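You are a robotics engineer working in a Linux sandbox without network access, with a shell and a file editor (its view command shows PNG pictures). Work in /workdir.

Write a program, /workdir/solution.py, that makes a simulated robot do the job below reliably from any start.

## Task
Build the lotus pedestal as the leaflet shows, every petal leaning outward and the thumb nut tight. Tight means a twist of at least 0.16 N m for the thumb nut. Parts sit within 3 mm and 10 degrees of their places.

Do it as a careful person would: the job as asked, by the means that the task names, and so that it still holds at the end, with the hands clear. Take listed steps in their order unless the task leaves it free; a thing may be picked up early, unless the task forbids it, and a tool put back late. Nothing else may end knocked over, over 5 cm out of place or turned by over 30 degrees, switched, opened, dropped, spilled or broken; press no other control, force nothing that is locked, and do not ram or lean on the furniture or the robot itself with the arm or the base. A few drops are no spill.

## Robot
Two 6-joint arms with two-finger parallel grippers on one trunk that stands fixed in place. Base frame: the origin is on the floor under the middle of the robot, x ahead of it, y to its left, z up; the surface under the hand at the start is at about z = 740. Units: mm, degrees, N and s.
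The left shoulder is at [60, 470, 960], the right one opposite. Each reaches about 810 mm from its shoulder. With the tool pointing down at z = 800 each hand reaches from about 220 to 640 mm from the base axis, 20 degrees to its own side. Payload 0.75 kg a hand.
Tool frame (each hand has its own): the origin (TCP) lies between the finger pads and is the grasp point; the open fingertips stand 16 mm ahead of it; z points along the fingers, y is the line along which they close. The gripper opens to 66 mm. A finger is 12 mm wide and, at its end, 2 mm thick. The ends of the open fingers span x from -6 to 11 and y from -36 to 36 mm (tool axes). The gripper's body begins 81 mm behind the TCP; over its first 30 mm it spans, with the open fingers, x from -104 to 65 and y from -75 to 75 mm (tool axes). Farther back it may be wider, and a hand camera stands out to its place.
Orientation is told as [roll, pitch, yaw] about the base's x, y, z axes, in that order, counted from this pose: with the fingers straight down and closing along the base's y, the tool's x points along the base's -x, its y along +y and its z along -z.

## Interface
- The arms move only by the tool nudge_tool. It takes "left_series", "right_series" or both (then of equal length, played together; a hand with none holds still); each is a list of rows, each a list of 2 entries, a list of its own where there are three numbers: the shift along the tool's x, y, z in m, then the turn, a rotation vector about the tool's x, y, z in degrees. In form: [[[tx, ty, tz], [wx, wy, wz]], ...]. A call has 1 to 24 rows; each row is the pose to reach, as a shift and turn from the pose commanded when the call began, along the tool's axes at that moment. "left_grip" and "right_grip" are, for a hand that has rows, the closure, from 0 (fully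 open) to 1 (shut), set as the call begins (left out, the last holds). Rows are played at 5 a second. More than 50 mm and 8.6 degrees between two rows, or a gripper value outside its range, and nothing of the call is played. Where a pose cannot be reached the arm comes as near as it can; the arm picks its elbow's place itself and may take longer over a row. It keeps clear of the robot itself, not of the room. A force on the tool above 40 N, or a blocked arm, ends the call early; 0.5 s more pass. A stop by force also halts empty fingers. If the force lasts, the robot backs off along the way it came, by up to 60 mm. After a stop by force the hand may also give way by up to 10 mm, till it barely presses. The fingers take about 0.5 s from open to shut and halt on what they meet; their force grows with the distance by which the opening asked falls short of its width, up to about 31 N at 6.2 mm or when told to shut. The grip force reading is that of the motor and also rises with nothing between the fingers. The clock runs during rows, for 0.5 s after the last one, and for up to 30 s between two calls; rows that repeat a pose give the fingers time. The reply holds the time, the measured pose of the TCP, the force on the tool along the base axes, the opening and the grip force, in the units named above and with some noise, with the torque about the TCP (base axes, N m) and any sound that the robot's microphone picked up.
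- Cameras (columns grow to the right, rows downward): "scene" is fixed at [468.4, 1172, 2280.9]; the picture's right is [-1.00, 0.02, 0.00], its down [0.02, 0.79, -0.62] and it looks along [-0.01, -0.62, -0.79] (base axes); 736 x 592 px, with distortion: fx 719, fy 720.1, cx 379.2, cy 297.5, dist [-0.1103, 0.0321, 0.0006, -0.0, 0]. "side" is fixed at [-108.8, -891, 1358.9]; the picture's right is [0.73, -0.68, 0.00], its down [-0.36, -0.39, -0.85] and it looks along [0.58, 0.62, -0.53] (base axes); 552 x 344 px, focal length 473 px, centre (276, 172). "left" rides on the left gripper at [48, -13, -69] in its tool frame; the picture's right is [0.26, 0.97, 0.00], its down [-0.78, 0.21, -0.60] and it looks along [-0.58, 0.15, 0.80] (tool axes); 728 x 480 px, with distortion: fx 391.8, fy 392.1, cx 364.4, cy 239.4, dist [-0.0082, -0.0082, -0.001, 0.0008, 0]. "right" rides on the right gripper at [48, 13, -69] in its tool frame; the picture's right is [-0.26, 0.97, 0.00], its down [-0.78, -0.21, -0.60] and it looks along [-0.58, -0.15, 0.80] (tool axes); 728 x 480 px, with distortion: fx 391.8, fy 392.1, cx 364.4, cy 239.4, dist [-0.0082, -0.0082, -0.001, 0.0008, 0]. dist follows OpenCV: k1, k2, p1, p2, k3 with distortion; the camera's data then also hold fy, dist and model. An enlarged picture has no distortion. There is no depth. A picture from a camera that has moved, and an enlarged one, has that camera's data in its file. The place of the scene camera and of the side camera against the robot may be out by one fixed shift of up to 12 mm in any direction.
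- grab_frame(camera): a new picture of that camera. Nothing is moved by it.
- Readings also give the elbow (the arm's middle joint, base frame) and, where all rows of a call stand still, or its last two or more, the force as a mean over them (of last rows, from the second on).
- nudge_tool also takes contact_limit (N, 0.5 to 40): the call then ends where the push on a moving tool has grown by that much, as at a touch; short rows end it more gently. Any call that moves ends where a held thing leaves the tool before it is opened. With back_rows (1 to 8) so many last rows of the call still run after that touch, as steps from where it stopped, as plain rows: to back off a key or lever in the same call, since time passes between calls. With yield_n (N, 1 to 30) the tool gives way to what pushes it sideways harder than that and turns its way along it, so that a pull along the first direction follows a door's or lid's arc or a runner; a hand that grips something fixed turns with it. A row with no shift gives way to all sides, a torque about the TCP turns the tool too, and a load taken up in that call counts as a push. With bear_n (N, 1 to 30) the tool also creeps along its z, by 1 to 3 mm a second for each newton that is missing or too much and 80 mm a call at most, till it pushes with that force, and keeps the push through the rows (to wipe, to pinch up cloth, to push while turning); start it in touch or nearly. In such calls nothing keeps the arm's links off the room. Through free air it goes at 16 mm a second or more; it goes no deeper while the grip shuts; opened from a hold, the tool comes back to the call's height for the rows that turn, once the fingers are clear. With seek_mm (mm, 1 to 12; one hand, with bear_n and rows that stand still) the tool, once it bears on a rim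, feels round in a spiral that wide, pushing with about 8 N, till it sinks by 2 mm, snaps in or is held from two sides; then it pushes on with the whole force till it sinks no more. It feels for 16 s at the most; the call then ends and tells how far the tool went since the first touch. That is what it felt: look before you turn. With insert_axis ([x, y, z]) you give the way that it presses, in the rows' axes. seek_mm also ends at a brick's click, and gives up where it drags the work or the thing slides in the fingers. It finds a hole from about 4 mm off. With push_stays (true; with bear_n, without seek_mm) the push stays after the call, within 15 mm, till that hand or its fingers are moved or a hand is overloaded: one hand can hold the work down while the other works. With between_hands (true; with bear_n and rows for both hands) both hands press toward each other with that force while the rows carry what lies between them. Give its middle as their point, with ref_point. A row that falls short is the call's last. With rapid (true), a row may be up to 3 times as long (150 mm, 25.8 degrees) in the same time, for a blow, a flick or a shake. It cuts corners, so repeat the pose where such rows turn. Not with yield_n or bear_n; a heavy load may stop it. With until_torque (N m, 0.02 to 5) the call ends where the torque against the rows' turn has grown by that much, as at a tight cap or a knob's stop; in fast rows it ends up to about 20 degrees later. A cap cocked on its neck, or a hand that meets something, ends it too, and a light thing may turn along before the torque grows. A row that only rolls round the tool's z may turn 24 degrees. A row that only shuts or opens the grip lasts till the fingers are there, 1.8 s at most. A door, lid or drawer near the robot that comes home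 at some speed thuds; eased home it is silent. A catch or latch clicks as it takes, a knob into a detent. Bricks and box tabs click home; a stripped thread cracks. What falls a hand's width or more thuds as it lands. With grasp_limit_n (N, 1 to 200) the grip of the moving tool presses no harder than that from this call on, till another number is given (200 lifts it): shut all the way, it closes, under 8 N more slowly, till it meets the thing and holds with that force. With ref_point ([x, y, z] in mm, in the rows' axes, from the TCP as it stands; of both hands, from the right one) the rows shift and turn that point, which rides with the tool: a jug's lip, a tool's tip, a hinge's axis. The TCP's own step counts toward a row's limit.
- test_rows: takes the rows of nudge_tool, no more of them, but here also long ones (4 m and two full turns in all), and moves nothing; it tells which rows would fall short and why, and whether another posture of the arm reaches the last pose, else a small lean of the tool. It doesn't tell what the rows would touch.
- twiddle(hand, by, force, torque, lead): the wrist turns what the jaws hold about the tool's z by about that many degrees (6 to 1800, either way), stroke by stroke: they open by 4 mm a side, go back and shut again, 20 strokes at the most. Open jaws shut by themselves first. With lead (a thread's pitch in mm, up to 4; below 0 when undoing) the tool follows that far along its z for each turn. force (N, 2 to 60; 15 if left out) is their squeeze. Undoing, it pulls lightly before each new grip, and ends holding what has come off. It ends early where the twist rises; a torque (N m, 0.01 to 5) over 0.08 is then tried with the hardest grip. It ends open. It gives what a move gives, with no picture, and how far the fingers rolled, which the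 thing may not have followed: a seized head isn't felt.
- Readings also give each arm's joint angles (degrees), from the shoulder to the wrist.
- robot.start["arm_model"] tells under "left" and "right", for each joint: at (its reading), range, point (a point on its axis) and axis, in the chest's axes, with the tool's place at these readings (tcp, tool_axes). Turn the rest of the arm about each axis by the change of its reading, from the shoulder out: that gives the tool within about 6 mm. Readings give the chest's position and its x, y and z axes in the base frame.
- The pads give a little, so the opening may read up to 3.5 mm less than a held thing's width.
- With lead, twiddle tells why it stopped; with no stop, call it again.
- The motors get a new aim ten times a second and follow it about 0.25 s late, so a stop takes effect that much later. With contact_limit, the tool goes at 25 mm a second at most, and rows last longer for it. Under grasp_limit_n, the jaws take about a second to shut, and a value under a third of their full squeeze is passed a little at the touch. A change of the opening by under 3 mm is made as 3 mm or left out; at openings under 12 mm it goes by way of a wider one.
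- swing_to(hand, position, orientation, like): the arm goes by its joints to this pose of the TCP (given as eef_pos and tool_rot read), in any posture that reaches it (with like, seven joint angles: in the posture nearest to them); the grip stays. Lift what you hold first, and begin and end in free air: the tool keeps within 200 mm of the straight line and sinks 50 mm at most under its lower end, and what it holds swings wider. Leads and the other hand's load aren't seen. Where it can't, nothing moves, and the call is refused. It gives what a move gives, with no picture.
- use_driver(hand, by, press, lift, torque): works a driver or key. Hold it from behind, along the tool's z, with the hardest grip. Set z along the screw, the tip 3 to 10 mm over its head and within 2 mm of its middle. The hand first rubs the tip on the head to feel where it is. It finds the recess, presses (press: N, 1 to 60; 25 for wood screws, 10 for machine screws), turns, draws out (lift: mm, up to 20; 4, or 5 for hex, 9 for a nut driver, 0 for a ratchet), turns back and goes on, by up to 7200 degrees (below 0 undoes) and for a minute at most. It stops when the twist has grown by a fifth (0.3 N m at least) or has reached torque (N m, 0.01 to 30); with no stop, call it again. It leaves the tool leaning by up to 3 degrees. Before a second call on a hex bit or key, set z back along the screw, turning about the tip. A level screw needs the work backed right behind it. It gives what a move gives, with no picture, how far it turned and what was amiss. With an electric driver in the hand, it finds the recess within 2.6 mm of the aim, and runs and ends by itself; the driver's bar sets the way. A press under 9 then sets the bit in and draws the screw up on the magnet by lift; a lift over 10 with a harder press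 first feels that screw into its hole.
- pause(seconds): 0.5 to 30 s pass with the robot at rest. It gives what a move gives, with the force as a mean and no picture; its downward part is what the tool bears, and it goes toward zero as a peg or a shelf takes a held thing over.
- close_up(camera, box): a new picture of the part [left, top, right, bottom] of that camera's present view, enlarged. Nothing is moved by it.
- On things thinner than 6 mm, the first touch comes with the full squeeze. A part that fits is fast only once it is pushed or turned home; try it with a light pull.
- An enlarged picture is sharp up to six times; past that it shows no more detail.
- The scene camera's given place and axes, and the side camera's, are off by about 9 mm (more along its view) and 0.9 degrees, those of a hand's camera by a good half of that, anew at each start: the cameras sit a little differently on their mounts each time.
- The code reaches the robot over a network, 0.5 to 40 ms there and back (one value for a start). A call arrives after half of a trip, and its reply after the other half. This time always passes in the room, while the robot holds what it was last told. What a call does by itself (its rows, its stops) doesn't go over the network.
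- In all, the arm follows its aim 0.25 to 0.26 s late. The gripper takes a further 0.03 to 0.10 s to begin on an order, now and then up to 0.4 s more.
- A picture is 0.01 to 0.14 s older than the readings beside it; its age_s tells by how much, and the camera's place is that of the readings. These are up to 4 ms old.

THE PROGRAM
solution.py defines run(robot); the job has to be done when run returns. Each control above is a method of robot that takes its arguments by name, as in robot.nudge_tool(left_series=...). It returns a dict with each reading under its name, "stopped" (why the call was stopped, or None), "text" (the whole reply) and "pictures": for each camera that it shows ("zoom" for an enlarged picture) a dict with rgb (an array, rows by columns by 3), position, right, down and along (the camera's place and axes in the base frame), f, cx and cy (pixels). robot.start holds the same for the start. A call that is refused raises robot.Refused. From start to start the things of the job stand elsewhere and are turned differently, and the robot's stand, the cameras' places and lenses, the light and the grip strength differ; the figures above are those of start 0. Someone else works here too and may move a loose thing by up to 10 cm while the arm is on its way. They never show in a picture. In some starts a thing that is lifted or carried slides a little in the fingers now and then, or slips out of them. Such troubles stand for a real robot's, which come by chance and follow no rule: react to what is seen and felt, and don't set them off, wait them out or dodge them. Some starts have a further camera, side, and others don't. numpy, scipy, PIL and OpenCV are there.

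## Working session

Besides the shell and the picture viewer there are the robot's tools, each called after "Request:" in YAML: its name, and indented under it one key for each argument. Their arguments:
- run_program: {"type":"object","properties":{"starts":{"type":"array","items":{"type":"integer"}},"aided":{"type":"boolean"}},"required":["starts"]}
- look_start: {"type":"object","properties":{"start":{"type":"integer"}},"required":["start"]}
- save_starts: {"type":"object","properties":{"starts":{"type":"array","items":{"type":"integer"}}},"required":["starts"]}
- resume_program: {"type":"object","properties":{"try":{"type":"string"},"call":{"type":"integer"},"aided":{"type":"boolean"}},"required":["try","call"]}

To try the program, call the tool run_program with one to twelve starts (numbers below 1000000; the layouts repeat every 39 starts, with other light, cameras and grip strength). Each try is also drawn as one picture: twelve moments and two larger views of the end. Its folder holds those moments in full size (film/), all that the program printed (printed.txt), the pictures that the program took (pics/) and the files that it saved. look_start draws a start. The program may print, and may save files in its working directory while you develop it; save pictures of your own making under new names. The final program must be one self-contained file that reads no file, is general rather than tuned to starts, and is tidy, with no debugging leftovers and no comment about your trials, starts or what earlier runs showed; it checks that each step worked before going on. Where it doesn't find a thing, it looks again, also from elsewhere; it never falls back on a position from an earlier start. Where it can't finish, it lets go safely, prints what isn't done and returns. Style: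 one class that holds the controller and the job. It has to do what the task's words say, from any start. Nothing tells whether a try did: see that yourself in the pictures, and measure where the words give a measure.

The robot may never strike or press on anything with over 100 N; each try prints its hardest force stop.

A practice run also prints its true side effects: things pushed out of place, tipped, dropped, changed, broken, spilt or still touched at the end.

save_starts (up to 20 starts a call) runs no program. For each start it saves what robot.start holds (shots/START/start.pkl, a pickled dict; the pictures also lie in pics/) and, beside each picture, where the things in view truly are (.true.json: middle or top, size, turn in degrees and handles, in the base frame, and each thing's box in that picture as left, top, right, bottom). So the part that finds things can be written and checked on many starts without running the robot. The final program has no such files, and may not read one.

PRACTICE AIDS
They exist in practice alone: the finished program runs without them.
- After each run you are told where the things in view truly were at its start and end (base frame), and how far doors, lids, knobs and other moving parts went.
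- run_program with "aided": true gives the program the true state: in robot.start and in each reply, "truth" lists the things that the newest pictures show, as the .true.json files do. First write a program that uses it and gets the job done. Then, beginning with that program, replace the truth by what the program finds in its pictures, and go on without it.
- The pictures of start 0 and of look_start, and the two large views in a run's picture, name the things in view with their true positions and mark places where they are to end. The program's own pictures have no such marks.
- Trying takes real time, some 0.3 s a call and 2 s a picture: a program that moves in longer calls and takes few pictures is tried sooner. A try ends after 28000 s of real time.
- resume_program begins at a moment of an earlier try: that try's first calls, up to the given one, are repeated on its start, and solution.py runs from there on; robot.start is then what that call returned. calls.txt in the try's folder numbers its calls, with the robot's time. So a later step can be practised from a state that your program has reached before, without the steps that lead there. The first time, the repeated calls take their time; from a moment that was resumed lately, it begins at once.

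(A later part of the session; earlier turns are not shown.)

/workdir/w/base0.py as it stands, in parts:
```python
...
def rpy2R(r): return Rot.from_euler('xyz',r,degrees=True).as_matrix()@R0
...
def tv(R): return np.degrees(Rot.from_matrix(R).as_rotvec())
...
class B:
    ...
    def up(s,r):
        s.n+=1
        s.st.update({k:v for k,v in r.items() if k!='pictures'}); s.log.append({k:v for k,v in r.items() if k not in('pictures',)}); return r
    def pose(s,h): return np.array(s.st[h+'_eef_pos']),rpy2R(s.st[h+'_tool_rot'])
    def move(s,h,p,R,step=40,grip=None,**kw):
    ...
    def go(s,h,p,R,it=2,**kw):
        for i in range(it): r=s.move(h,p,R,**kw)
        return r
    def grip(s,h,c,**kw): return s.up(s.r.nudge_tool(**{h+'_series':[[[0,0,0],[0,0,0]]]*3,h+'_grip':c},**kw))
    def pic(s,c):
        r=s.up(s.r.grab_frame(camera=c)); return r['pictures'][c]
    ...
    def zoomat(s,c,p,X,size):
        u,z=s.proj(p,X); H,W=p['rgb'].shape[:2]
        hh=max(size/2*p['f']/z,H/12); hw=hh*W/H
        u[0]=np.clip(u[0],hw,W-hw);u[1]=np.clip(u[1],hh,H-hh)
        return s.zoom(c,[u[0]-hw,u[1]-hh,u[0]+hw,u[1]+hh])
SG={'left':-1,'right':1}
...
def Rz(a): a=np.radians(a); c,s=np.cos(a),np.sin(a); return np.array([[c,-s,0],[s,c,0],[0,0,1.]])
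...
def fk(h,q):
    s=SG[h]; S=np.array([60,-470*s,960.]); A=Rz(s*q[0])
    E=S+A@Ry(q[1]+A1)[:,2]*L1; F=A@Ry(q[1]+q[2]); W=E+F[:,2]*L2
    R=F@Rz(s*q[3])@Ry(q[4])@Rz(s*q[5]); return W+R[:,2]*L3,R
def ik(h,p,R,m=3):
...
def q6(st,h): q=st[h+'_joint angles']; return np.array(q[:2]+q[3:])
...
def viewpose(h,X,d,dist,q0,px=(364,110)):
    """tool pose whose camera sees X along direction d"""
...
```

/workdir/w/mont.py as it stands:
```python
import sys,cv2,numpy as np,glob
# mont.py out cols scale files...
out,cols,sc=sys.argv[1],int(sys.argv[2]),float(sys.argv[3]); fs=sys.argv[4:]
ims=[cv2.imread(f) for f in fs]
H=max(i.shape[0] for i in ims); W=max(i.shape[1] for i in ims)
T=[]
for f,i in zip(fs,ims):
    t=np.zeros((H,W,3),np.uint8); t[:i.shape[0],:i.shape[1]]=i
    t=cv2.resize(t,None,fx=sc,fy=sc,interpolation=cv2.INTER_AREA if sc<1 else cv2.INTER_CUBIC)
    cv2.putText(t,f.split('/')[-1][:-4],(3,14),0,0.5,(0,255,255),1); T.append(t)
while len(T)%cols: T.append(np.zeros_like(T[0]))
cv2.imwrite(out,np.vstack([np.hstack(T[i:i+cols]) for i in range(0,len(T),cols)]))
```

View /workdir/w/a.png

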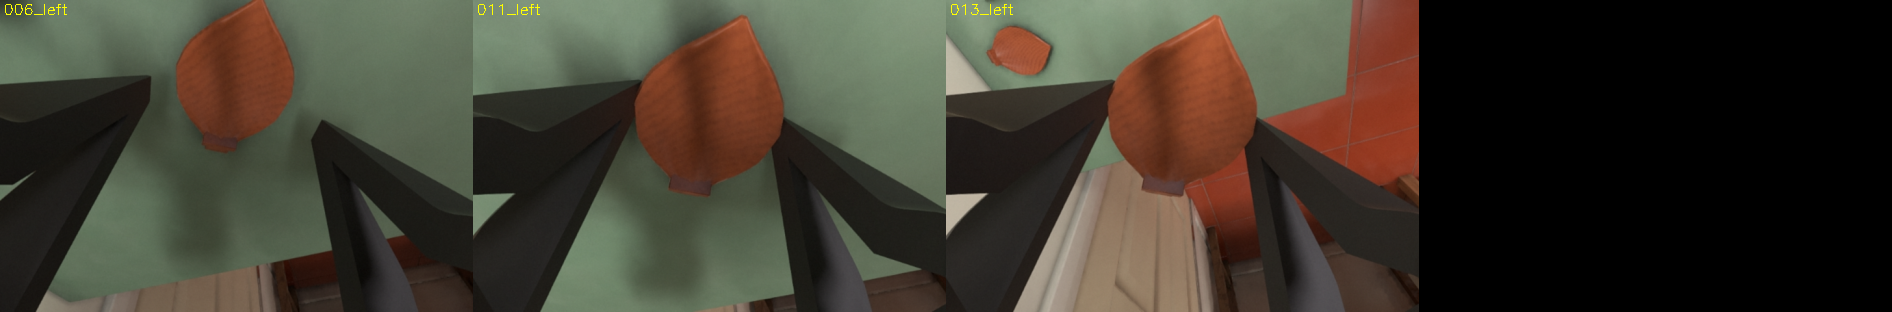

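View /workdir/w/b.png

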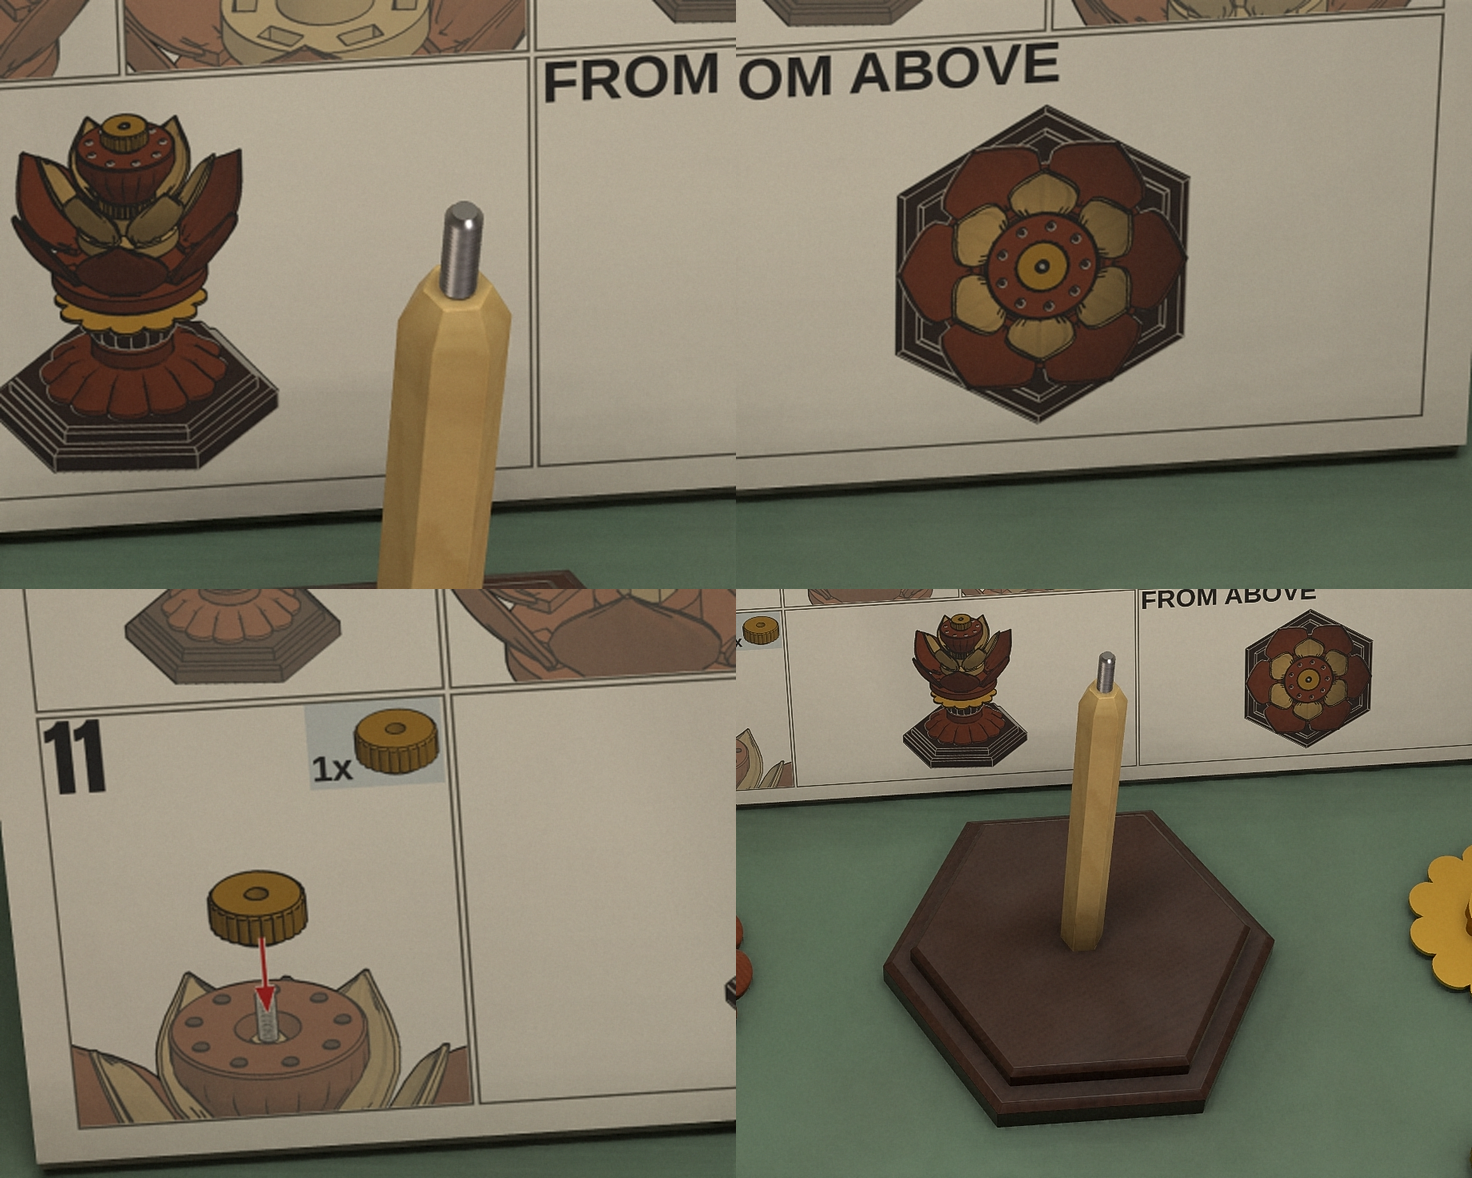

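```bash
cd /workdir; cat >> w/base0.py <<'E'
def jmove(s,h,q1,**kw):
    q0=q6(s.st,h); n=int(np.ceil(np.abs(q1-q0).max()/3.5))+1
    path=[fk(h,q0+(q1-q0)*i/n) for i in range(n+1)]
    for k in range(0,n,24):
        p0,Rc=s.pose(h) if k==0 else path[k]
        rows=[[list(map(float,Rc.T@(p-p0)/1000)),list(map(float,tv(Rc.T@R)))] for p,R in path[k+1:k+25]]
        r=s.up(s.r.nudge_tool(**{h+'_series':rows},**kw))
        if r['stopped']: print('stopped',r['stopped'])
def jgo(s,h,p,R):
    q0=q6(s.st,h); qs=ik(h,p,R)
    if not qs: print('no ik',p); return False
    s.jmove(h,min(qs,key=lambda q:np.abs(q-q0).sum())); s.move(h,p,R); return True
B.jmove=jmove; B.jgo=jgo
E
cat w/base0.py > solution.py; cat >> solution.py <<'E'
def run(robot):
    t0=time.time()
    b=B(robot)
    X=np.array([380,260,1090.])
    b.go('left',X,rpy2R([0,0,0]))
    v=viewpose('right',X,[0,1,0],300,q6(b.st,'right'))
    b.go('right',[350,-200,1150],rpy2R([0,0,0]),it=1)
    b.jgo('right',v[1],v[2])
    for yaw in (0,45,90,-45,-90,-135):
        b.go('left',X,rpy2R([0,0,yaw]),it=1)
        p=b.pic('right')
        b.zoomat('right',p,X-[0,0,10],70)
    for rpy in ([-45,0,0],[-85,0,0],[-60,0,-60],[0,-60,-90],[0,-85,-90]):
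        if not b.jgo('left',X,rpy2R(rpy)): continue
        p=b.pic('right')
        b.zoomat('right',p,X,90)
    print(b.st['left_width'])
    pickle.dump(b.log,open('log.pkl','wb'))
    print(time.time()-t0)
E
```

```text
(no output)
```

Request:
resume_program:
  try: "runs/006_start11"
  call: 13

```text
start 11: the program ran to its end; ended at 61 s after 41 calls; force stops 0; side effects: lotus large is still touched; picture: runs/007_start11/film.png
truly, at the start (base frame, mm): pedestal base middle [397.0, 9.0, 844.0], turned -58.0 degrees; petal skirt middle [343.0, 214.0, 755.0], turned 67.0 degrees; ribbed bead middle [298.0, 335.0, 751.0], turned -87.0 degrees; flower plate middle [410.0, -160.0, 748.0], turned -90.0 degrees; wide petal ring middle [308.0, -304.0, 754.0], turned -96.0 degrees; narrow petal ring middle [434.0, 403.0, 753.0], turned -18.0 degrees; stamen collar middle [415.0, -241.0, 746.0], turned -163.0 degrees; seed pod middle [552.0, -485.0, 757.0], turned -162.0 degrees; large petal middle [524.0, 436.0, 781.0], turned 180.0 degrees; large petal middle [453.0, 531.0, 746.0], turned -124.0 degrees; large petal middle [281.0, 428.0, 746.0], turned -180.0 degrees; large petal middle [629.0, 509.0, 746.0], turned 171.0 degrees; large petal middle [664.0, 342.0, 746.0], turned -49.0 degrees; large petal middle [594.0, 274.0, 781.0], turned 180.0 degrees; small petal middle [295.0, -159.0, 746.0], turned -1.0 degrees; small petal middle [406.0, -495.0, 746.0], turned -131.0 degrees
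truly, at the end (base frame, mm): pedestal base middle [397.0, 9.0, 844.0], turned -58.0 degrees; petal skirt middle [343.0, 214.0, 755.0], turned 67.0 degrees; ribbed bead middle [298.0, 335.0, 751.0], turned -87.0 degrees; flower plate middle [410.0, -160.0, 748.0], turned -90.0 degrees; wide petal ring middle [308.0, -304.0, 754.0], turned -96.0 degrees; narrow petal ring middle [434.0, 403.0, 753.0], turned -18.0 degrees; stamen collar middle [415.0, -241.0, 746.0], turned -163.0 degrees; seed pod middle [552.0, -485.0, 757.0], turned -162.0 degrees; large petal middle [524.0, 436.0, 781.0], turned 180.0 degrees; large petal middle [374.0, 244.0, 1087.0], turned -95.0 degrees; large petal middle [281.0, 428.0, 746.0], turned -180.0 degrees; large petal middle [629.0, 509.0, 746.0], turned 171.0 degrees; large petal middle [664.0, 342.0, 746.0], turned -49.0 degrees; large petal middle [594.0, 274.0, 781.0], turned 180.0 degrees; small petal middle [295.0, -159.0, 746.0], turned -1.0 degrees; small petal middle [406.0, -495.0, 746.0], turned -131.0 degrees
no ik [ 380.  260. 1090.]
53.3
96.13464069366455
```

```bash
cd /workdir/runs/007*/pics;  python3 /workdir/w/mont.py /workdir/w/a.png 4 0.65 $(ls *_right.png | grep -v 000);  python3 /workdir/w/mont.py /workdir/w/b.png 3 0.85 *zoom.png
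```

```text
(no output)
```

View /workdir/w/a.png

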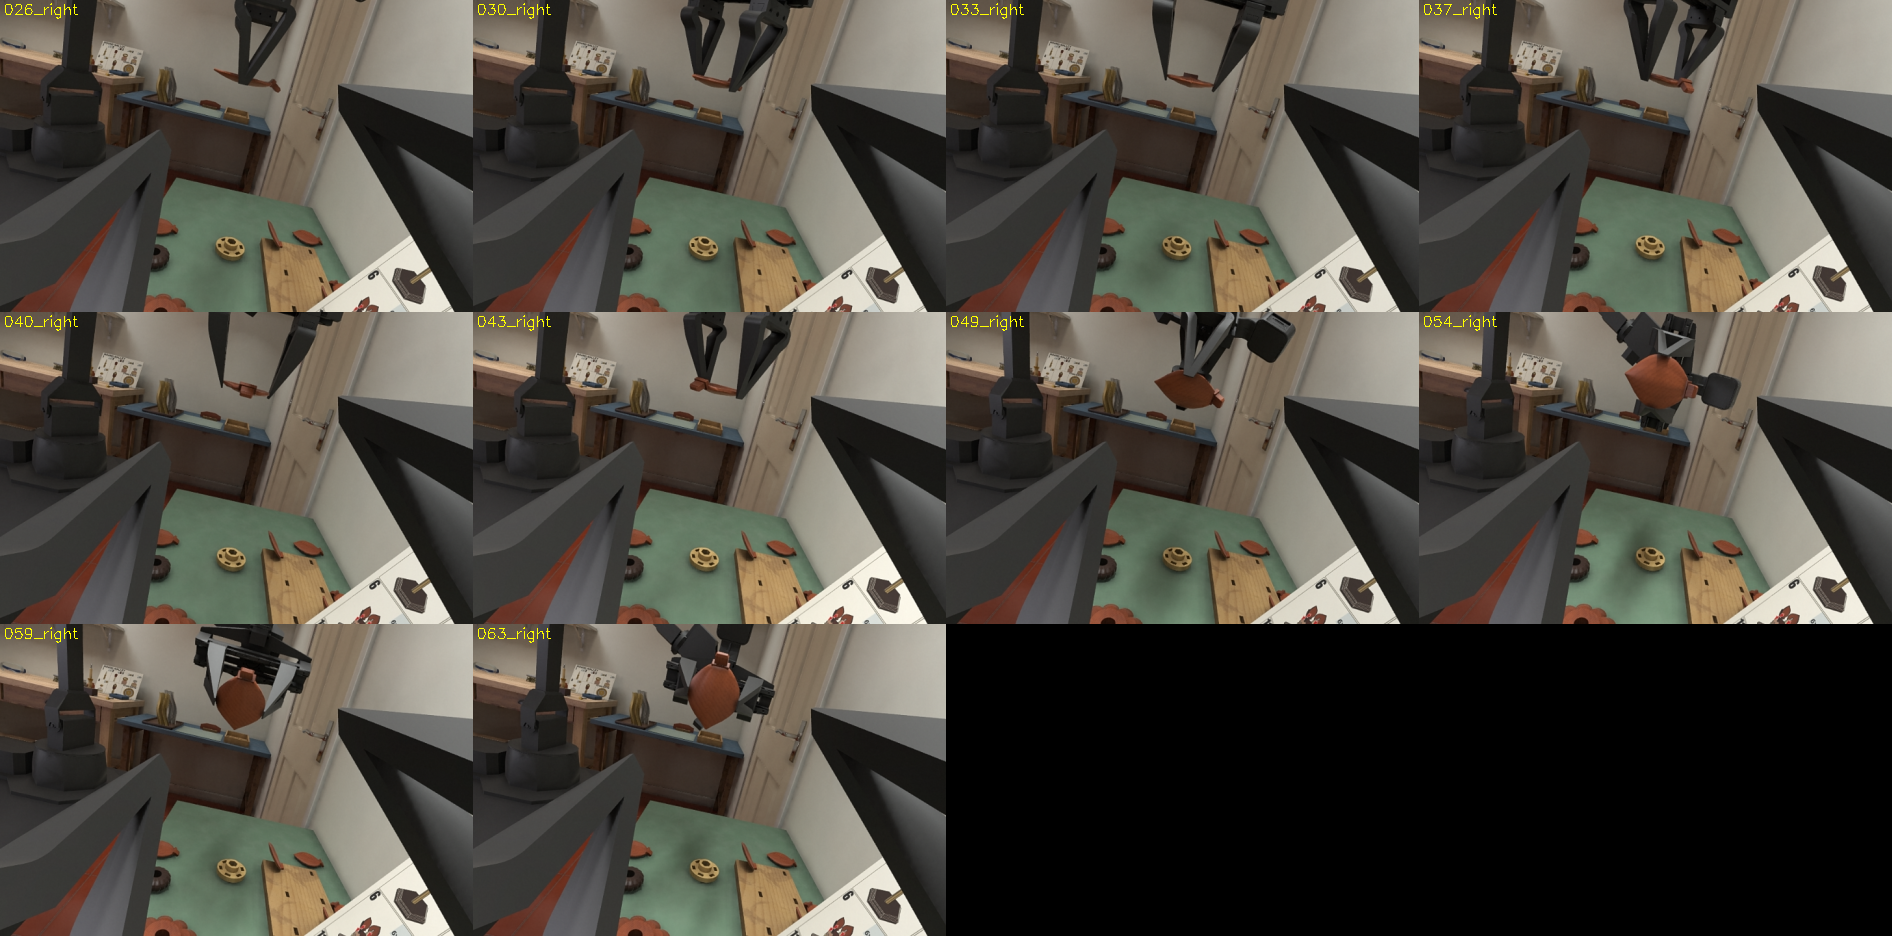

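View /workdir/w/b.png

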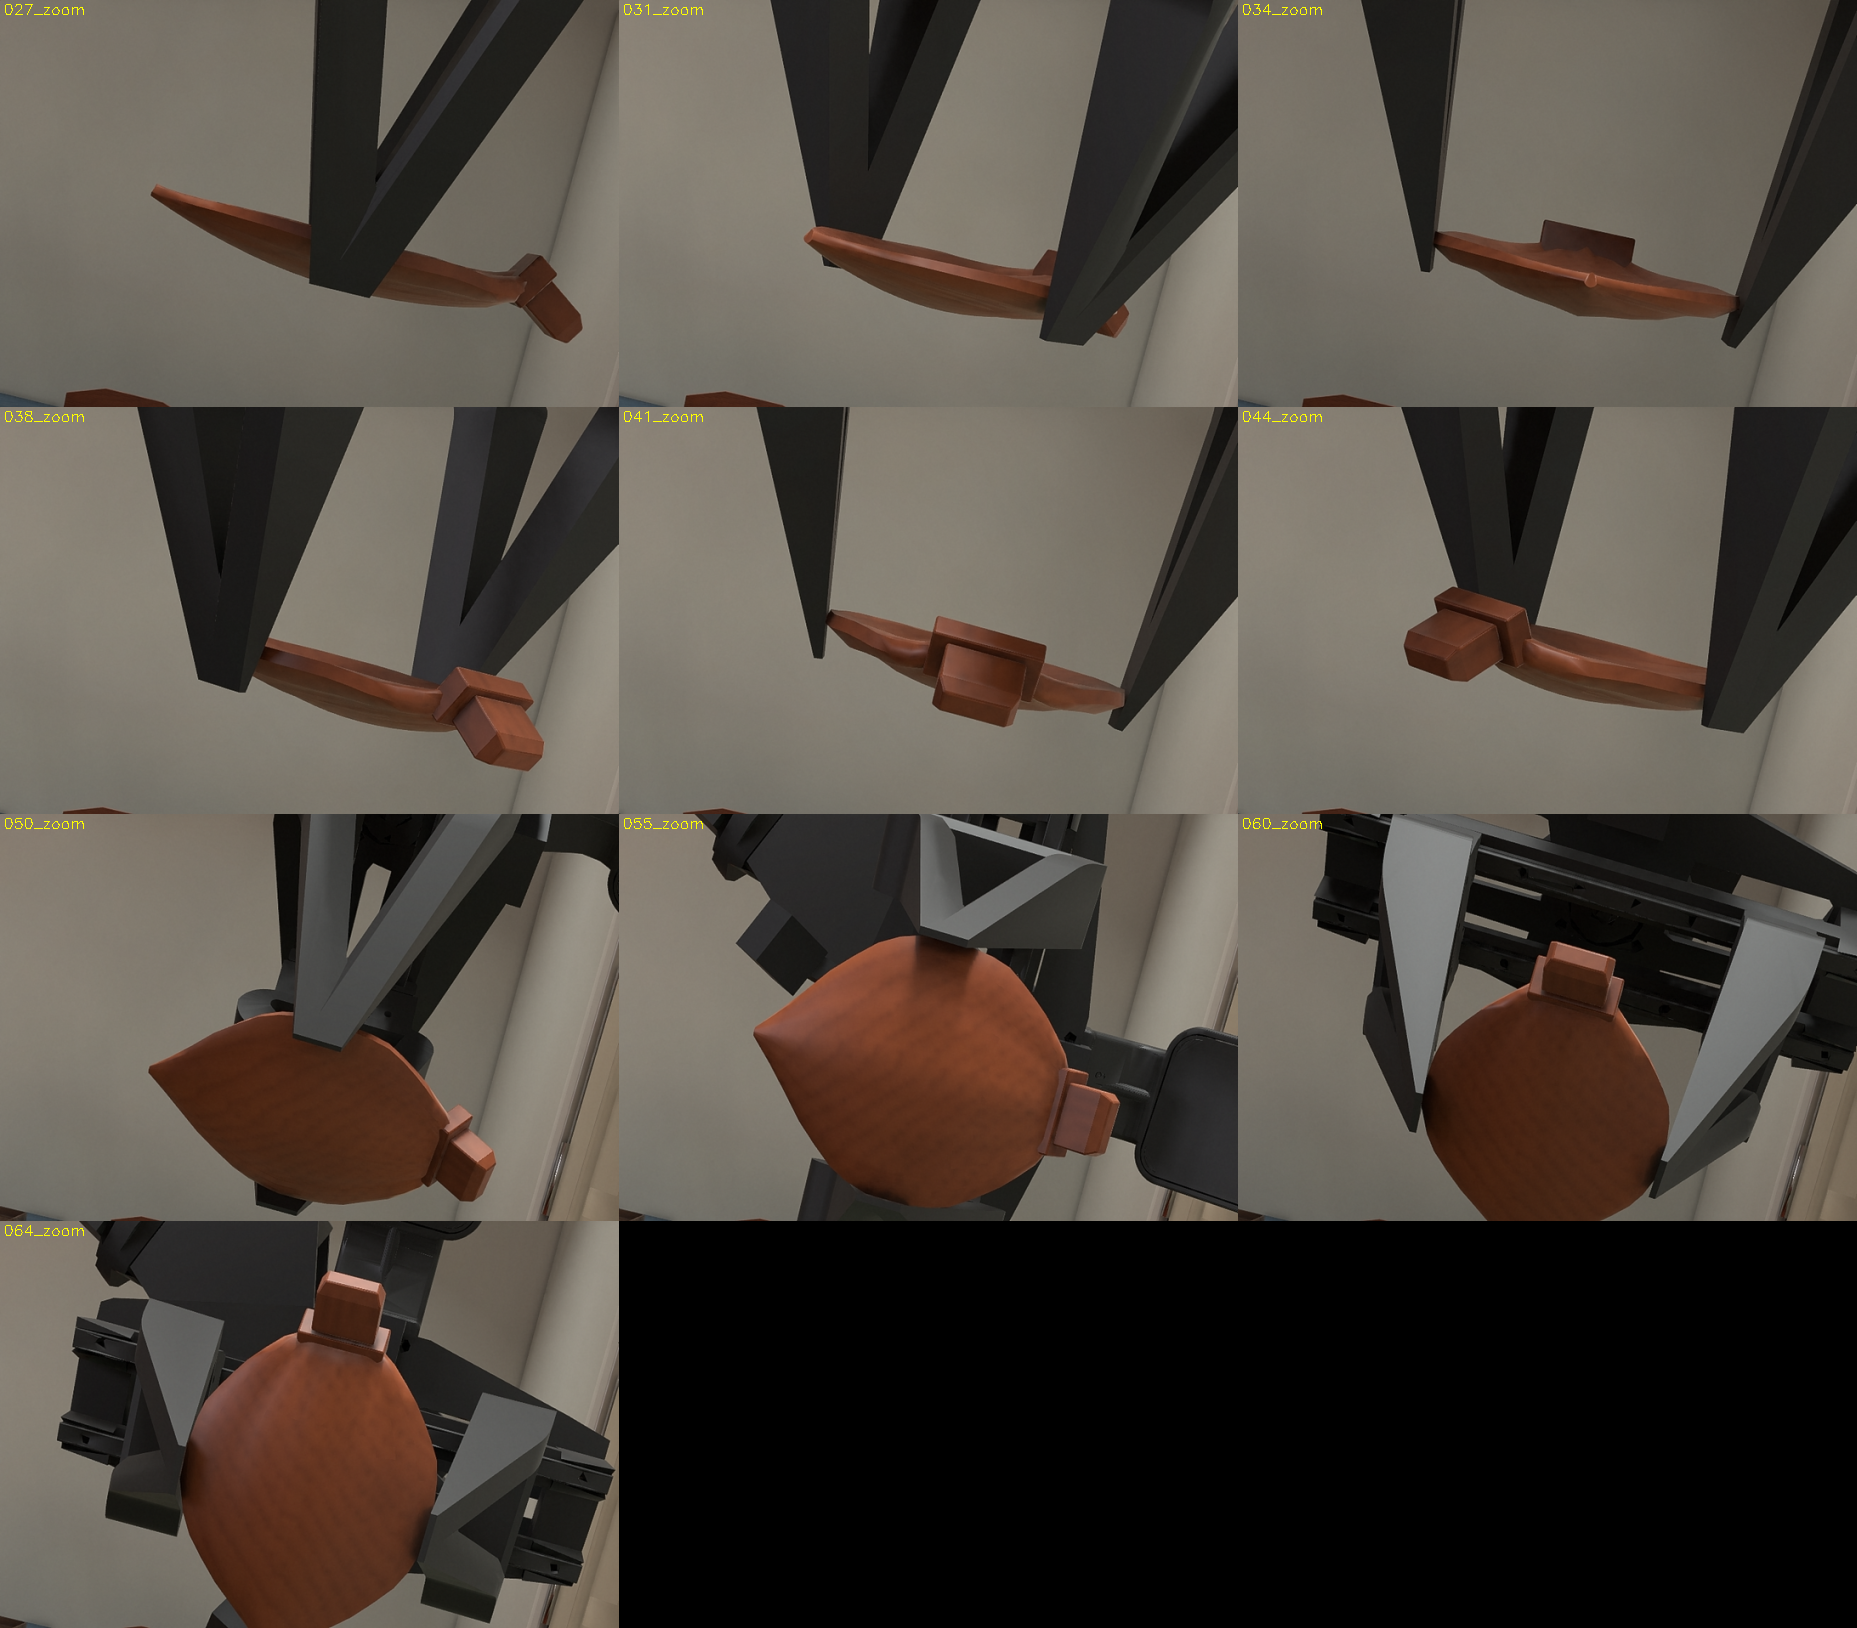

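```bash
cd /workdir; cat w/base0.py > solution.py; cat >> solution.py <<'E'
def rel(b,h,d,n=1,w=(0,0,0),hold=0,**kw):
    p0,R=b.pose(h); d=R.T@np.array(d,float); w=R.T@np.array(w,float)
    rows=[[list(map(float,d*i/n/1000)),list(map(float,w*i/n))] for i in list(range(1,n+1))+[n]*hold]
    r=b.up(b.r.nudge_tool(**{h+'_series':rows},**kw)); return b.pose(h)[0]-p0
def run(robot):
    t0=time.time()
    b=B(robot)
    T={t['name']:t for t in robot.start['truth']['things']} if isinstance(robot.start['truth'],dict) else {t['name']:t for t in robot.start['truth']}
    base=np.array(T['pedestal base']['centre']); yaw=T['pedestal base']['yaw']
    print('start',t0,base)
    b.go('right',b.pose('right')[0]*[1,1,0]+[0,0,1100],rpy2R([0,0,0]),it=1)
    b.go('left',b.pose('left')[0]*[1,1,0]+[0,0,1100],rpy2R([0,0,0]),it=1)
    if abs(base[0]-397)<2:
        X=np.array([380,260,1050.])
        b.go('left',X,rpy2R([0,0,0]))
        v=viewpose('right',X+[0,0,60],[0,1,0],480,q6(b.st,'right'),px=(364,200))
        b.jgo('right',v[1],v[2]); b.grip('right',0)
        for yaw in (0,90,-90,-180+35):
            b.go('left',X,rpy2R([0,0,yaw]))
            p=b.pic('right')
            b.zoomat('right',p,X+[0,0,70],230)
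        for c in (0.3,0.5,0.7,0.85,1.0):
            b.grip('left',c); print(c,b.st['left_width']); b.pic('left')
    else:
        h='left' if base[1]>0 else 'right'; o='right' if h=='left' else 'left'
        b.go(o,[330,470*(1 if o=='left' else -1),1100],rpy2R([0,0,0]),it=1)
        az=np.degrees(np.arctan2(base[1]+470*SG[h],base[0]-60)); u=Rz(az)[:,0]
        R=rpy2R([0,-34,az]); P=base*[1,1,0]-u*90+[0,0,1000]
        b.go(h,P,R); P[2]=930; b.go(h,P,R)
        b.pic(h)
        for ax in (np.array([0,0,-1.]),u,np.cross([0,0,1],u)):
            for sg in (1,-1):
                out=[rel(b,h,ax*sg*1.0) for i in range(7)]
                print(ax*sg,np.round([o@ax*sg for o in out],2),'cross',np.round(np.sum(out,0)-ax*(np.sum(out,0)@ax),2))
            b.pic(h)
        print('t',time.time()-t0)
        y=(yaw-az+30)%60-30+az
        R=rpy2R([0,0,y]); b.go(h,[*(base[:2]-u[:2]*40),990],R,it=1); b.go(h,[*base[:2],975],R); b.pic(h)
        b.grip(h,0.4)
        b.go(h,[*base[:2],925],R); b.pic(h)
        r=b.grip(h,1.0); r=b.grip(h,1.0); print(b.st[h+'_width'],b.st[h+'_ft_force'],b.st[h+'_moment']); b.pic(h)
        for i in range(4):
            print(rel(b,h,[0,0,0],n=4,w=[0,0,15]),b.st[h+'_tool_rot'],b.st[h+'_ft_force'],b.st[h+'_moment'],b.st[h+'_width'])
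        b.pic(h)
        for i in range(5):
            print(rel(b,h,[0,0,4],n=2,hold=3),b.st[h+'_tool_rot'],b.st[h+'_mean force'],b.st[h+'_moment'],b.st[h+'_width'])
        b.pic(h)
        print(rel(b,h,-u*65,n=8,hold=3),b.st[h+'_mean force'])
        print(rel(b,h,[0,0,-20],n=8,hold=3),b.st[h+'_mean force'])
        b.grip(h,0.4); b.pic(h); rel(b,h,[0,0,70],n=3)
    pickle.dump(b.log,open('log.pkl','wb'))
    print('end',time.time(),time.time()-t0)
E
```

```text
(no output)
```

Request:
run_program:
  starts: [11,3,32,38]
  aided: true

```text
start 11: the program ran to its end; ended at 33 s after 34 calls; force stops 0; side effects: none; picture: runs/008_start11/film.png
truly, at the start (base frame, mm): pedestal base middle [397.0, 9.0, 844.0], turned -58.0 degrees; petal skirt middle [343.0, 214.0, 755.0], turned 67.0 degrees; ribbed bead middle [298.0, 335.0, 751.0], turned -87.0 degrees; flower plate middle [410.0, -160.0, 748.0], turned -90.0 degrees; wide petal ring middle [308.0, -304.0, 754.0], turned -96.0 degrees; narrow petal ring middle [434.0, 403.0, 753.0], turned -18.0 degrees; stamen collar middle [415.0, -241.0, 746.0], turned -163.0 degrees; seed pod middle [552.0, -485.0, 757.0], turned -162.0 degrees; large petal middle [524.0, 436.0, 781.0], turned 180.0 degrees; large petal middle [453.0, 531.0, 746.0], turned -124.0 degrees; large petal middle [281.0, 428.0, 746.0], turned -180.0 degrees; large petal middle [629.0, 509.0, 746.0], turned 171.0 degrees; large petal middle [664.0, 342.0, 746.0], turned -49.0 degrees; large petal middle [594.0, 274.0, 781.0], turned 180.0 degrees; small petal middle [295.0, -159.0, 746.0], turned -1.0 degrees; small petal middle [406.0, -495.0, 746.0], turned -131.0 degrees
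truly, at the end (base frame, mm): pedestal base middle [397.0, 9.0, 844.0], turned -58.0 degrees; petal skirt middle [343.0, 214.0, 755.0], turned 67.0 degrees; ribbed bead middle [298.0, 335.0, 751.0], turned -87.0 degrees; flower plate middle [410.0, -160.0, 748.0], turned -90.0 degrees; wide petal ring middle [308.0, -304.0, 754.0], turned -96.0 degrees; narrow petal ring middle [434.0, 403.0, 753.0], turned -18.0 degrees; stamen collar middle [415.0, -241.0, 746.0], turned -163.0 degrees; seed pod middle [552.0, -485.0, 757.0], turned -162.0 degrees; large petal middle [524.0, 436.0, 781.0], turned 180.0 degrees; large petal middle [453.0, 531.0, 746.0], turned -124.0 degrees; large petal middle [281.0, 428.0, 746.0], turned -180.0 degrees; large petal middle [629.0, 509.0, 746.0], turned 171.0 degrees; large petal middle [664.0, 342.0, 746.0], turned -49.0 degrees; large petal middle [594.0, 274.0, 781.0], turned 180.0 degrees; small petal middle [295.0, -159.0, 746.0], turned -1.0 degrees; small petal middle [406.0, -495.0, 746.0], turned -131.0 degrees
start 1798183827.5531082 [397.   9. 844.]
0.3 46.1
0.5 33.1
0.7 19.9
0.85 10.1
1.0 0.0
end 1798183874.7189627 47.165854692459106

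start 3: the program ran to its end; ended at 69 s after 80 calls; force stops 0; side effects: none; picture: runs/008_start3/film.png
truly, at the start (base frame, mm): pedestal base middle [368.0, 69.0, 844.0], turned 72.0 degrees; petal skirt middle [313.0, 301.0, 755.0], turned 88.0 degrees; ribbed bead middle [308.0, 444.0, 751.0], turned -25.0 degrees; flower plate middle [418.0, -106.0, 748.0], turned -92.0 degrees; wide petal ring middle [440.0, -299.0, 754.0], turned 176.0 degrees; narrow petal ring middle [432.0, 412.0, 753.0], turned 162.0 degrees; stamen collar middle [317.0, -127.0, 746.0], turned -140.0 degrees; seed pod middle [449.0, -419.0, 757.0], turned 155.0 degrees; large petal middle [507.0, 534.0, 746.0], turned -11.0 degrees; large petal middle [397.0, 595.0, 746.0], turned 89.0 degrees; large petal middle [413.0, 269.0, 746.0], turned 105.0 degrees; large petal middle [665.0, 502.0, 746.0], turned -49.0 degrees; large petal middle [665.0, 390.0, 746.0], turned -133.0 degrees; large petal middle [594.0, 324.0, 781.0], turned 180.0 degrees; small petal middle [361.0, -202.0, 746.0], turned 155.0 degrees; small petal middle [321.0, -456.0, 746.0], turned -150.0 degrees
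truly, at the end (base frame, mm): pedestal base middle [329.0, 128.0, 844.0], turned 103.0 degrees; petal skirt middle [313.0, 301.0, 755.0], turned 88.0 degrees; ribbed bead middle [308.0, 444.0, 751.0], turned -25.0 degrees; flower plate middle [418.0, -106.0, 748.0], turned -92.0 degrees; wide petal ring middle [440.0, -299.0, 754.0], turned 176.0 degrees; narrow petal ring middle [432.0, 412.0, 753.0], turned 162.0 degrees; stamen collar middle [317.0, -127.0, 746.0], turned -140.0 degrees; seed pod middle [449.0, -419.0, 757.0], turned 155.0 degrees; large petal middle [507.0, 534.0, 746.0], turned -11.0 degrees; large petal middle [397.0, 595.0, 746.0], turned 89.0 degrees; large petal middle [413.0, 269.0, 746.0], turned 105.0 degrees; large petal middle [665.0, 502.0, 746.0], turned -49.0 degrees; large petal middle [665.0, 390.0, 746.0], turned -133.0 degrees; large petal middle [594.0, 324.0, 781.0], turned 180.0 degrees; small petal middle [361.0, -202.0, 746.0], turned 155.0 degrees; small petal middle [321.0, -456.0, 746.0], turned -150.0 degrees
start 1798183827.8681254 [368.  69. 844.]
[ 0.  0. -1.] [2.2 1.1 0.6 0.8 1.5 1.  0.8] cross [-1.   1.2  0. ]
[-0. -0.  1.] [-0.3 -0.1 -0.4 -0.3 -0.8 -0.2 -0. ] cross [-2.2  1.4  0. ]
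[ 0.60913714 -0.79306491  0.        ] [0.08 0.22 0.78 1.28 1.32 0.18 1.3 ] cross [-0.14 -0.11  3.4 ]
[-0.60913714  0.79306491 -0.        ] [-0.14 -0.08  0.08  0.06  1.2   0.72  0.64] cross [ 0.31  0.24 -2.6 ]
[ 0.79306491  0.60913714 -0.        ] [-0.04  0.59  0.78  1.34  1.26  0.34  1.84] cross [-0.75  0.98 -0.8 ]
[-0.79306491 -0.60913714  0.        ] [-0.    1.16  1.    0.94 -0.    1.46  0.92] cross [-0.26  0.34 -0.1 ]
t 47.281166076660156
18.3 [-1.6, 1.2, 1.8] [-0.37, 0.27, 0.0]
[ 0.5  0.4 -0.6] [0.0, 0.2, -33.2] [2.9, -3.3, 7.4] [-0.14, 0.35, 0.04] 17.6
[-0.2  0.4 -0.5] [0.0, 0.2, -18.9] [-0.7, 0.5, 0.5] [-0.41, 0.04, -0.11] 16.0
[-0.5 -0.2 -0.6] [-0.1, 0.1, -4.9] [1.6, -2.3, 6.6] [-0.37, 0.04, -0.41] 16.0
[-0.7 -0.3 -0.1] [-0.1, 0.4, 10.5] [-1.6, 1.1, 1.5] [-0.33, -0.15, -0.23] 16.0
[-0.9  0.7  0.3] [0.2, 0.6, 11.4] [-2.62, 2.33, -3.08] [-0.33, -0.14, -0.13] 16.0
[-0.4  1.   1. ] [0.6, 0.7, 11.7] [-4.14, 4.86, -4.97] [-0.27, -0.11, -0.05] 16.0
[-0.8  0.7  1.9] [1.0, 0.9, 11.8] [-4.16, 5.02, -6.16] [-0.16, -0.05, 0.02] 15.6
[-0.7  1.1  0.9] [1.4, 1.1, 11.8] [-3.5, 4.25, -6.73] [-0.14, -0.08, -0.01] 15.6
[ 1.  -0.5  4.7] [1.3, 1.0, 11.9] [-3.15, 3.87, -6.45] [-0.15, -0.03, 0.0] 15.6
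[-37.4  49.7  -5.8] [4.44, -6.45, -3.68]
[ 0.3  0.7 -1.2] [-0.65, 1.29, 12.24]
end 1798183919.7428226 91.8746976852417

start 32: the program ran to its end; ended at 70 s after 80 calls; force stops 0; side effects: none; picture: runs/008_start32/film.png
truly, at the start (base frame, mm): pedestal base middle [350.0, -90.0, 844.0], turned -60.0 degrees; petal skirt middle [360.0, 109.0, 755.0], turned -94.0 degrees; ribbed bead middle [450.0, 468.0, 751.0], turned 91.0 degrees; flower plate middle [353.0, -282.0, 748.0], turned -86.0 degrees; wide petal ring middle [286.0, -415.0, 754.0], turned -105.0 degrees; narrow petal ring middle [272.0, 441.0, 753.0], turned -144.0 degrees; stamen collar middle [390.0, -477.0, 746.0], turned -103.0 degrees; seed pod middle [486.0, -574.0, 757.0], turned -134.0 degrees; large petal middle [556.0, 450.0, 746.0], turned 86.0 degrees; large petal middle [443.0, 213.0, 758.0], turned 0.0 degrees; large petal middle [368.0, 236.0, 746.0], turned 21.0 degrees; large petal middle [293.0, 315.0, 746.0], turned -108.0 degrees; large petal middle [426.0, 363.0, 746.0], turned 63.0 degrees; large petal middle [568.0, 336.0, 764.0], turned -107.0 degrees; small petal middle [468.0, -347.0, 777.0], turned 174.0 degrees; small petal middle [600.0, -457.0, 746.0], turned -1.0 degrees
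truly, at the end (base frame, mm): pedestal base middle [295.0, -179.0, 844.0], turned -56.0 degrees; petal skirt middle [360.0, 109.0, 755.0], turned -94.0 degrees; ribbed bead middle [450.0, 468.0, 751.0], turned 91.0 degrees; flower plate middle [354.0, -284.0, 748.0], turned -85.0 degrees; wide petal ring middle [286.0, -415.0, 754.0], turned -105.0 degrees; narrow petal ring middle [272.0, 441.0, 753.0], turned -144.0 degrees; stamen collar middle [390.0, -477.0, 746.0], turned -103.0 degrees; seed pod middle [486.0, -574.0, 757.0], turned -134.0 degrees; large petal middle [556.0, 450.0, 746.0], turned 86.0 degrees; large petal middle [443.0, 213.0, 758.0], turned 0.0 degrees; large petal middle [368.0, 236.0, 746.0], turned 21.0 degrees; large petal middle [293.0, 315.0, 746.0], turned -108.0 degrees; large petal middle [426.0, 363.0, 746.0], turned 63.0 degrees; large petal middle [568.0, 336.0, 764.0], turned -107.0 degrees; small petal middle [468.0, -347.0, 777.0], turned 174.0 degrees; small petal middle [600.0, -457.0, 746.0], turned -1.0 degrees
start 1798183830.5117366 [350. -90. 844.]
[ 0.  0. -1.] [0.5 1.6 0.5 1.2 1.6 1.7 0.4] cross [0.5 0.1 0. ]
[-0. -0.  1.] [-0.1 -0.2 -0.1 -0.5 -0.4 -0.1 -0.2] cross [-1.1 -2.2  0. ]
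[0.60667332 0.79495125 0.        ] [0.06 0.12 0.88 0.94 0.9  0.56 0.44] cross [ 0.13 -0.1   3.1 ]
[-0.60667332 -0.79495125 -0.        ] [-0.36 -0.22 -0.   -0.    0.14  0.42  0.64] cross [-0.12  0.09 -1.2 ]
[-0.79495125  0.60667332  0.        ] [0.47 0.88 1.24 0.1  1.32 0.88 1.04] cross [-1.29 -1.69 -1.5 ]
[ 0.79495125 -0.60667332 -0.        ] [0.06 0.34 0.12 1.44 1.06 0.88 1.28] cross [-0.12 -0.16  0.  ]
t 44.919756174087524
0.0 [0.3, 0.5, 1.8] [-0.11, 0.01, 0.0]
[-0.2 -0.3 -1.3] [0.3, -0.1, 74.2] [1.1, 0.6, 2.3] [-0.09, 0.1, -0.02] 0.0
[-0.2 -0.1 -0.4] [0.3, -0.1, 89.3] [1.4, 0.6, 2.4] [-0.07, 0.11, -0.03] 0.0
[ 0.1 -1.  -1.5] [0.3, 0.2, 104.4] [0.8, 0.4, 1.5] [-0.12, 0.07, -0.02] 0.0
[-0.5 -0.4 -0.4] [0.6, 0.2, 119.1] [-2.1, -3.3, -0.7] [0.15, -0.05, -0.01] 0.0
[-0.6 -1.   0.6] [1.0, 0.3, 119.5] [-2.71, -3.53, -1.38] [0.04, -0.07, -0.02] 0.0
[-0.8 -0.4  0.9] [1.2, 0.4, 119.5] [-3.11, -3.85, -1.66] [0.12, -0.15, 0.04] 0.0
[ 0.  -0.2  2.3] [1.5, 0.5, 119.5] [-2.73, -3.29, -2.07] [0.08, -0.07, -0.01] 0.0
[0.2 0.5 3.5] [1.5, 0.5, 119.5] [-2.51, -3.25, -1.62] [0.11, -0.12, -0.01] 0.0
[0.2 0.  2.6] [1.6, 0.6, 119.6] [-2.3, -3.17, -2.46] [0.1, -0.13, 0.01] 0.0
[-38.5 -48.5   0.1] [4.96, 6.5, 0.33]
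[ 1.9  2.7 -7.1] [3.94, 7.19, 9.98]
end 1798183914.552602 84.0408661365509

start 38: the program ran to its end; ended at 71 s after 80 calls; force stops 0; side effects: none; picture: runs/008_start38/film.png
truly, at the start (base frame, mm): pedestal base middle [366.0, -108.0, 844.0], turned 4.0 degrees; petal skirt middle [380.0, 78.0, 755.0], turned -99.0 degrees; ribbed bead middle [454.0, 195.0, 751.0], turned -82.0 degrees; flower plate middle [382.0, -272.0, 748.0], turned -94.0 degrees; wide petal ring middle [416.0, -408.0, 754.0], turned -87.0 degrees; narrow petal ring middle [330.0, 212.0, 753.0], turned 9.0 degrees; stamen collar middle [296.0, -240.0, 746.0], turned -6.0 degrees; seed pod middle [472.0, -575.0, 757.0], turned -43.0 degrees; large petal middle [334.0, 443.0, 746.0], turned 88.0 degrees; large petal middle [419.0, 296.0, 746.0], turned 179.0 degrees; large petal middle [301.0, 307.0, 746.0], turned -148.0 degrees; large petal middle [659.0, 280.0, 746.0], turned -53.0 degrees; large petal middle [518.0, 420.0, 746.0], turned -74.0 degrees; large petal middle [664.0, 177.0, 746.0], turned -30.0 degrees; small petal middle [388.0, -603.0, 746.0], turned -60.0 degrees; small petal middle [318.0, -597.0, 746.0], turned -45.0 degrees
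truly, at the end (base frame, mm): pedestal base middle [332.0, -88.0, 844.0], turned 2.0 degrees; petal skirt middle [380.0, 78.0, 755.0], turned -99.0 degrees; ribbed bead middle [454.0, 195.0, 751.0], turned -82.0 degrees; flower plate middle [382.0, -272.0, 748.0], turned -94.0 degrees; wide petal ring middle [416.0, -408.0, 754.0], turned -87.0 degrees; narrow petal ring middle [330.0, 212.0, 753.0], turned 9.0 degrees; stamen collar middle [296.0, -240.0, 746.0], turned -6.0 degrees; seed pod middle [472.0, -575.0, 757.0], turned -43.0 degrees; large petal middle [334.0, 443.0, 746.0], turned 88.0 degrees; large petal middle [419.0, 296.0, 746.0], turned 179.0 degrees; large petal middle [301.0, 307.0, 746.0], turned -148.0 degrees; large petal middle [659.0, 280.0, 746.0], turned -53.0 degrees; large petal middle [518.0, 420.0, 746.0], turned -74.0 degrees; large petal middle [664.0, 177.0, 746.0], turned -30.0 degrees; small petal middle [388.0, -603.0, 746.0], turned -60.0 degrees; small petal middle [318.0, -597.0, 746.0], turned -45.0 degrees
start 1798183834.7813025 [ 366. -108.  844.]
[ 0.  0. -1.] [ 1.4  2.4  0.1 -0.2  1.1  0.4  0.7] cross [2.4 1.2 0. ]
[-0. -0.  1.] [-0.4 -0.2 -0.1 -0.3 -0.2 -0.3 -0.2] cross [-1.2 -1.8  0. ]
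[0.64556387 0.76370628 0.        ] [0.76 0.59 0.42 1.51 0.7  0.69 1.86] cross [ 0.58 -0.49  4.  ]
[-0.64556387 -0.76370628 -0.        ] [-0.13 -0.    0.28  0.08  1.78  1.19  0.37] cross [ 0.2  -0.17 -3.5 ]
[-0.76370628  0.64556387  0.        ] [0.09 1.9  1.1  0.97 1.09 1.12 0.73] cross [-0.86 -1.02 -1.2 ]
[ 0.76370628 -0.64556387 -0.        ] [-0.22 -0.    0.85  0.83  1.43  0.75  0.99] cross [-0.43 -0.51 -0.2 ]
t 45.9967782497406
0.0 [0.7, 0.5, 1.3] [-0.09, 0.07, -0.01]
[-0.3  0.  -0.1] [0.1, -0.1, 78.6] [0.2, -1.1, 1.3] [0.03, -0.01, -0.04] 0.0
[-0.1 -0.7 -1. ] [0.2, 0.0, 93.4] [-1.5, -0.9, 1.2] [0.09, -0.06, -0.03] 0.0
[-0.1 -0.1 -0.2] [0.3, 0.0, 108.5] [-1.7, -1.8, -0.4] [0.09, -0.07, -0.01] 0.0
[-0.1  0.  -0.1] [0.3, -0.1, 123.7] [-1.2, -1.2, 0.5] [0.1, -0.09, -0.04] 0.0
[-1.4 -1.3  0.1] [0.9, 0.1, 123.8] [-2.25, -2.57, -1.07] [0.12, -0.1, 0.01] 0.0
[-0.7 -1.1  1.4] [1.3, 0.2, 123.8] [-2.59, -2.76, -1.7] [0.11, -0.05, -0.01] 0.0
[0.5 0.3 2.5] [1.3, 0.2, 123.8] [-1.94, -2.62, -1.35] [0.09, -0.09, -0.01] 0.0
[0.1 0.3 3. ] [1.5, 0.3, 123.8] [-1.58, -2.29, -2.26] [0.14, -0.09, -0.02] 0.0
[-0.2  0.1  2.6] [1.7, 0.3, 123.8] [-1.98, -1.92, -2.13] [0.08, -0.09, -0.04] 0.0
[-40.9 -48.8  -3.7] [3.89, 4.41, -0.22]
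[ 0.6  0.9 -8.8] [1.41, 1.74, 1.03]
end 1798183916.997011 82.21570897102356
```

```bash
cd /workdir/runs; ls; for d in 008* 009* 010* 011*; do echo $d; grep -E "^(start|end)" $d/printed.txt; done
```

```text
003_start11
004_start32
005_start11
006_start11
007_start11
008_start11
008_start3
008_start32
008_start38
008_start11
start 1798183827.5531082 [397.   9. 844.]
end 1798183874.7189627 47.165854692459106
008_start3
start 1798183827.8681254 [368.  69. 844.]
end 1798183919.7428226 91.8746976852417
008_start32
start 1798183830.5117366 [350. -90. 844.]
end 1798183914.552602 84.0408661365509
008_start38
start 1798183834.7813025 [ 366. -108.  844.]
end 1798183916.997011 82.21570897102356
009*
010*
011*grep: 009*/printed.txt: No such file or directory
grep: 010*/printed.txt: No such file or directory
grep: 011*/printed.txt: No such file or directory
```

```bash
cd /workdir/runs; python3 ../w/mont.py ../w/a.png 5 0.52 $(ls 008_start3/pics/*_left.png | sed -n '2p;6,9p') $(ls 008_start32/pics/*_right.png | sed -n '2p;6,9p') $(ls 008_start38/pics/*_right.png | sed -n '2p;6,9p'); python3 ../w/mont.py ../w/b.png 2 1 008_start11/pics/*zoom.png
```

```text
(no output)
```

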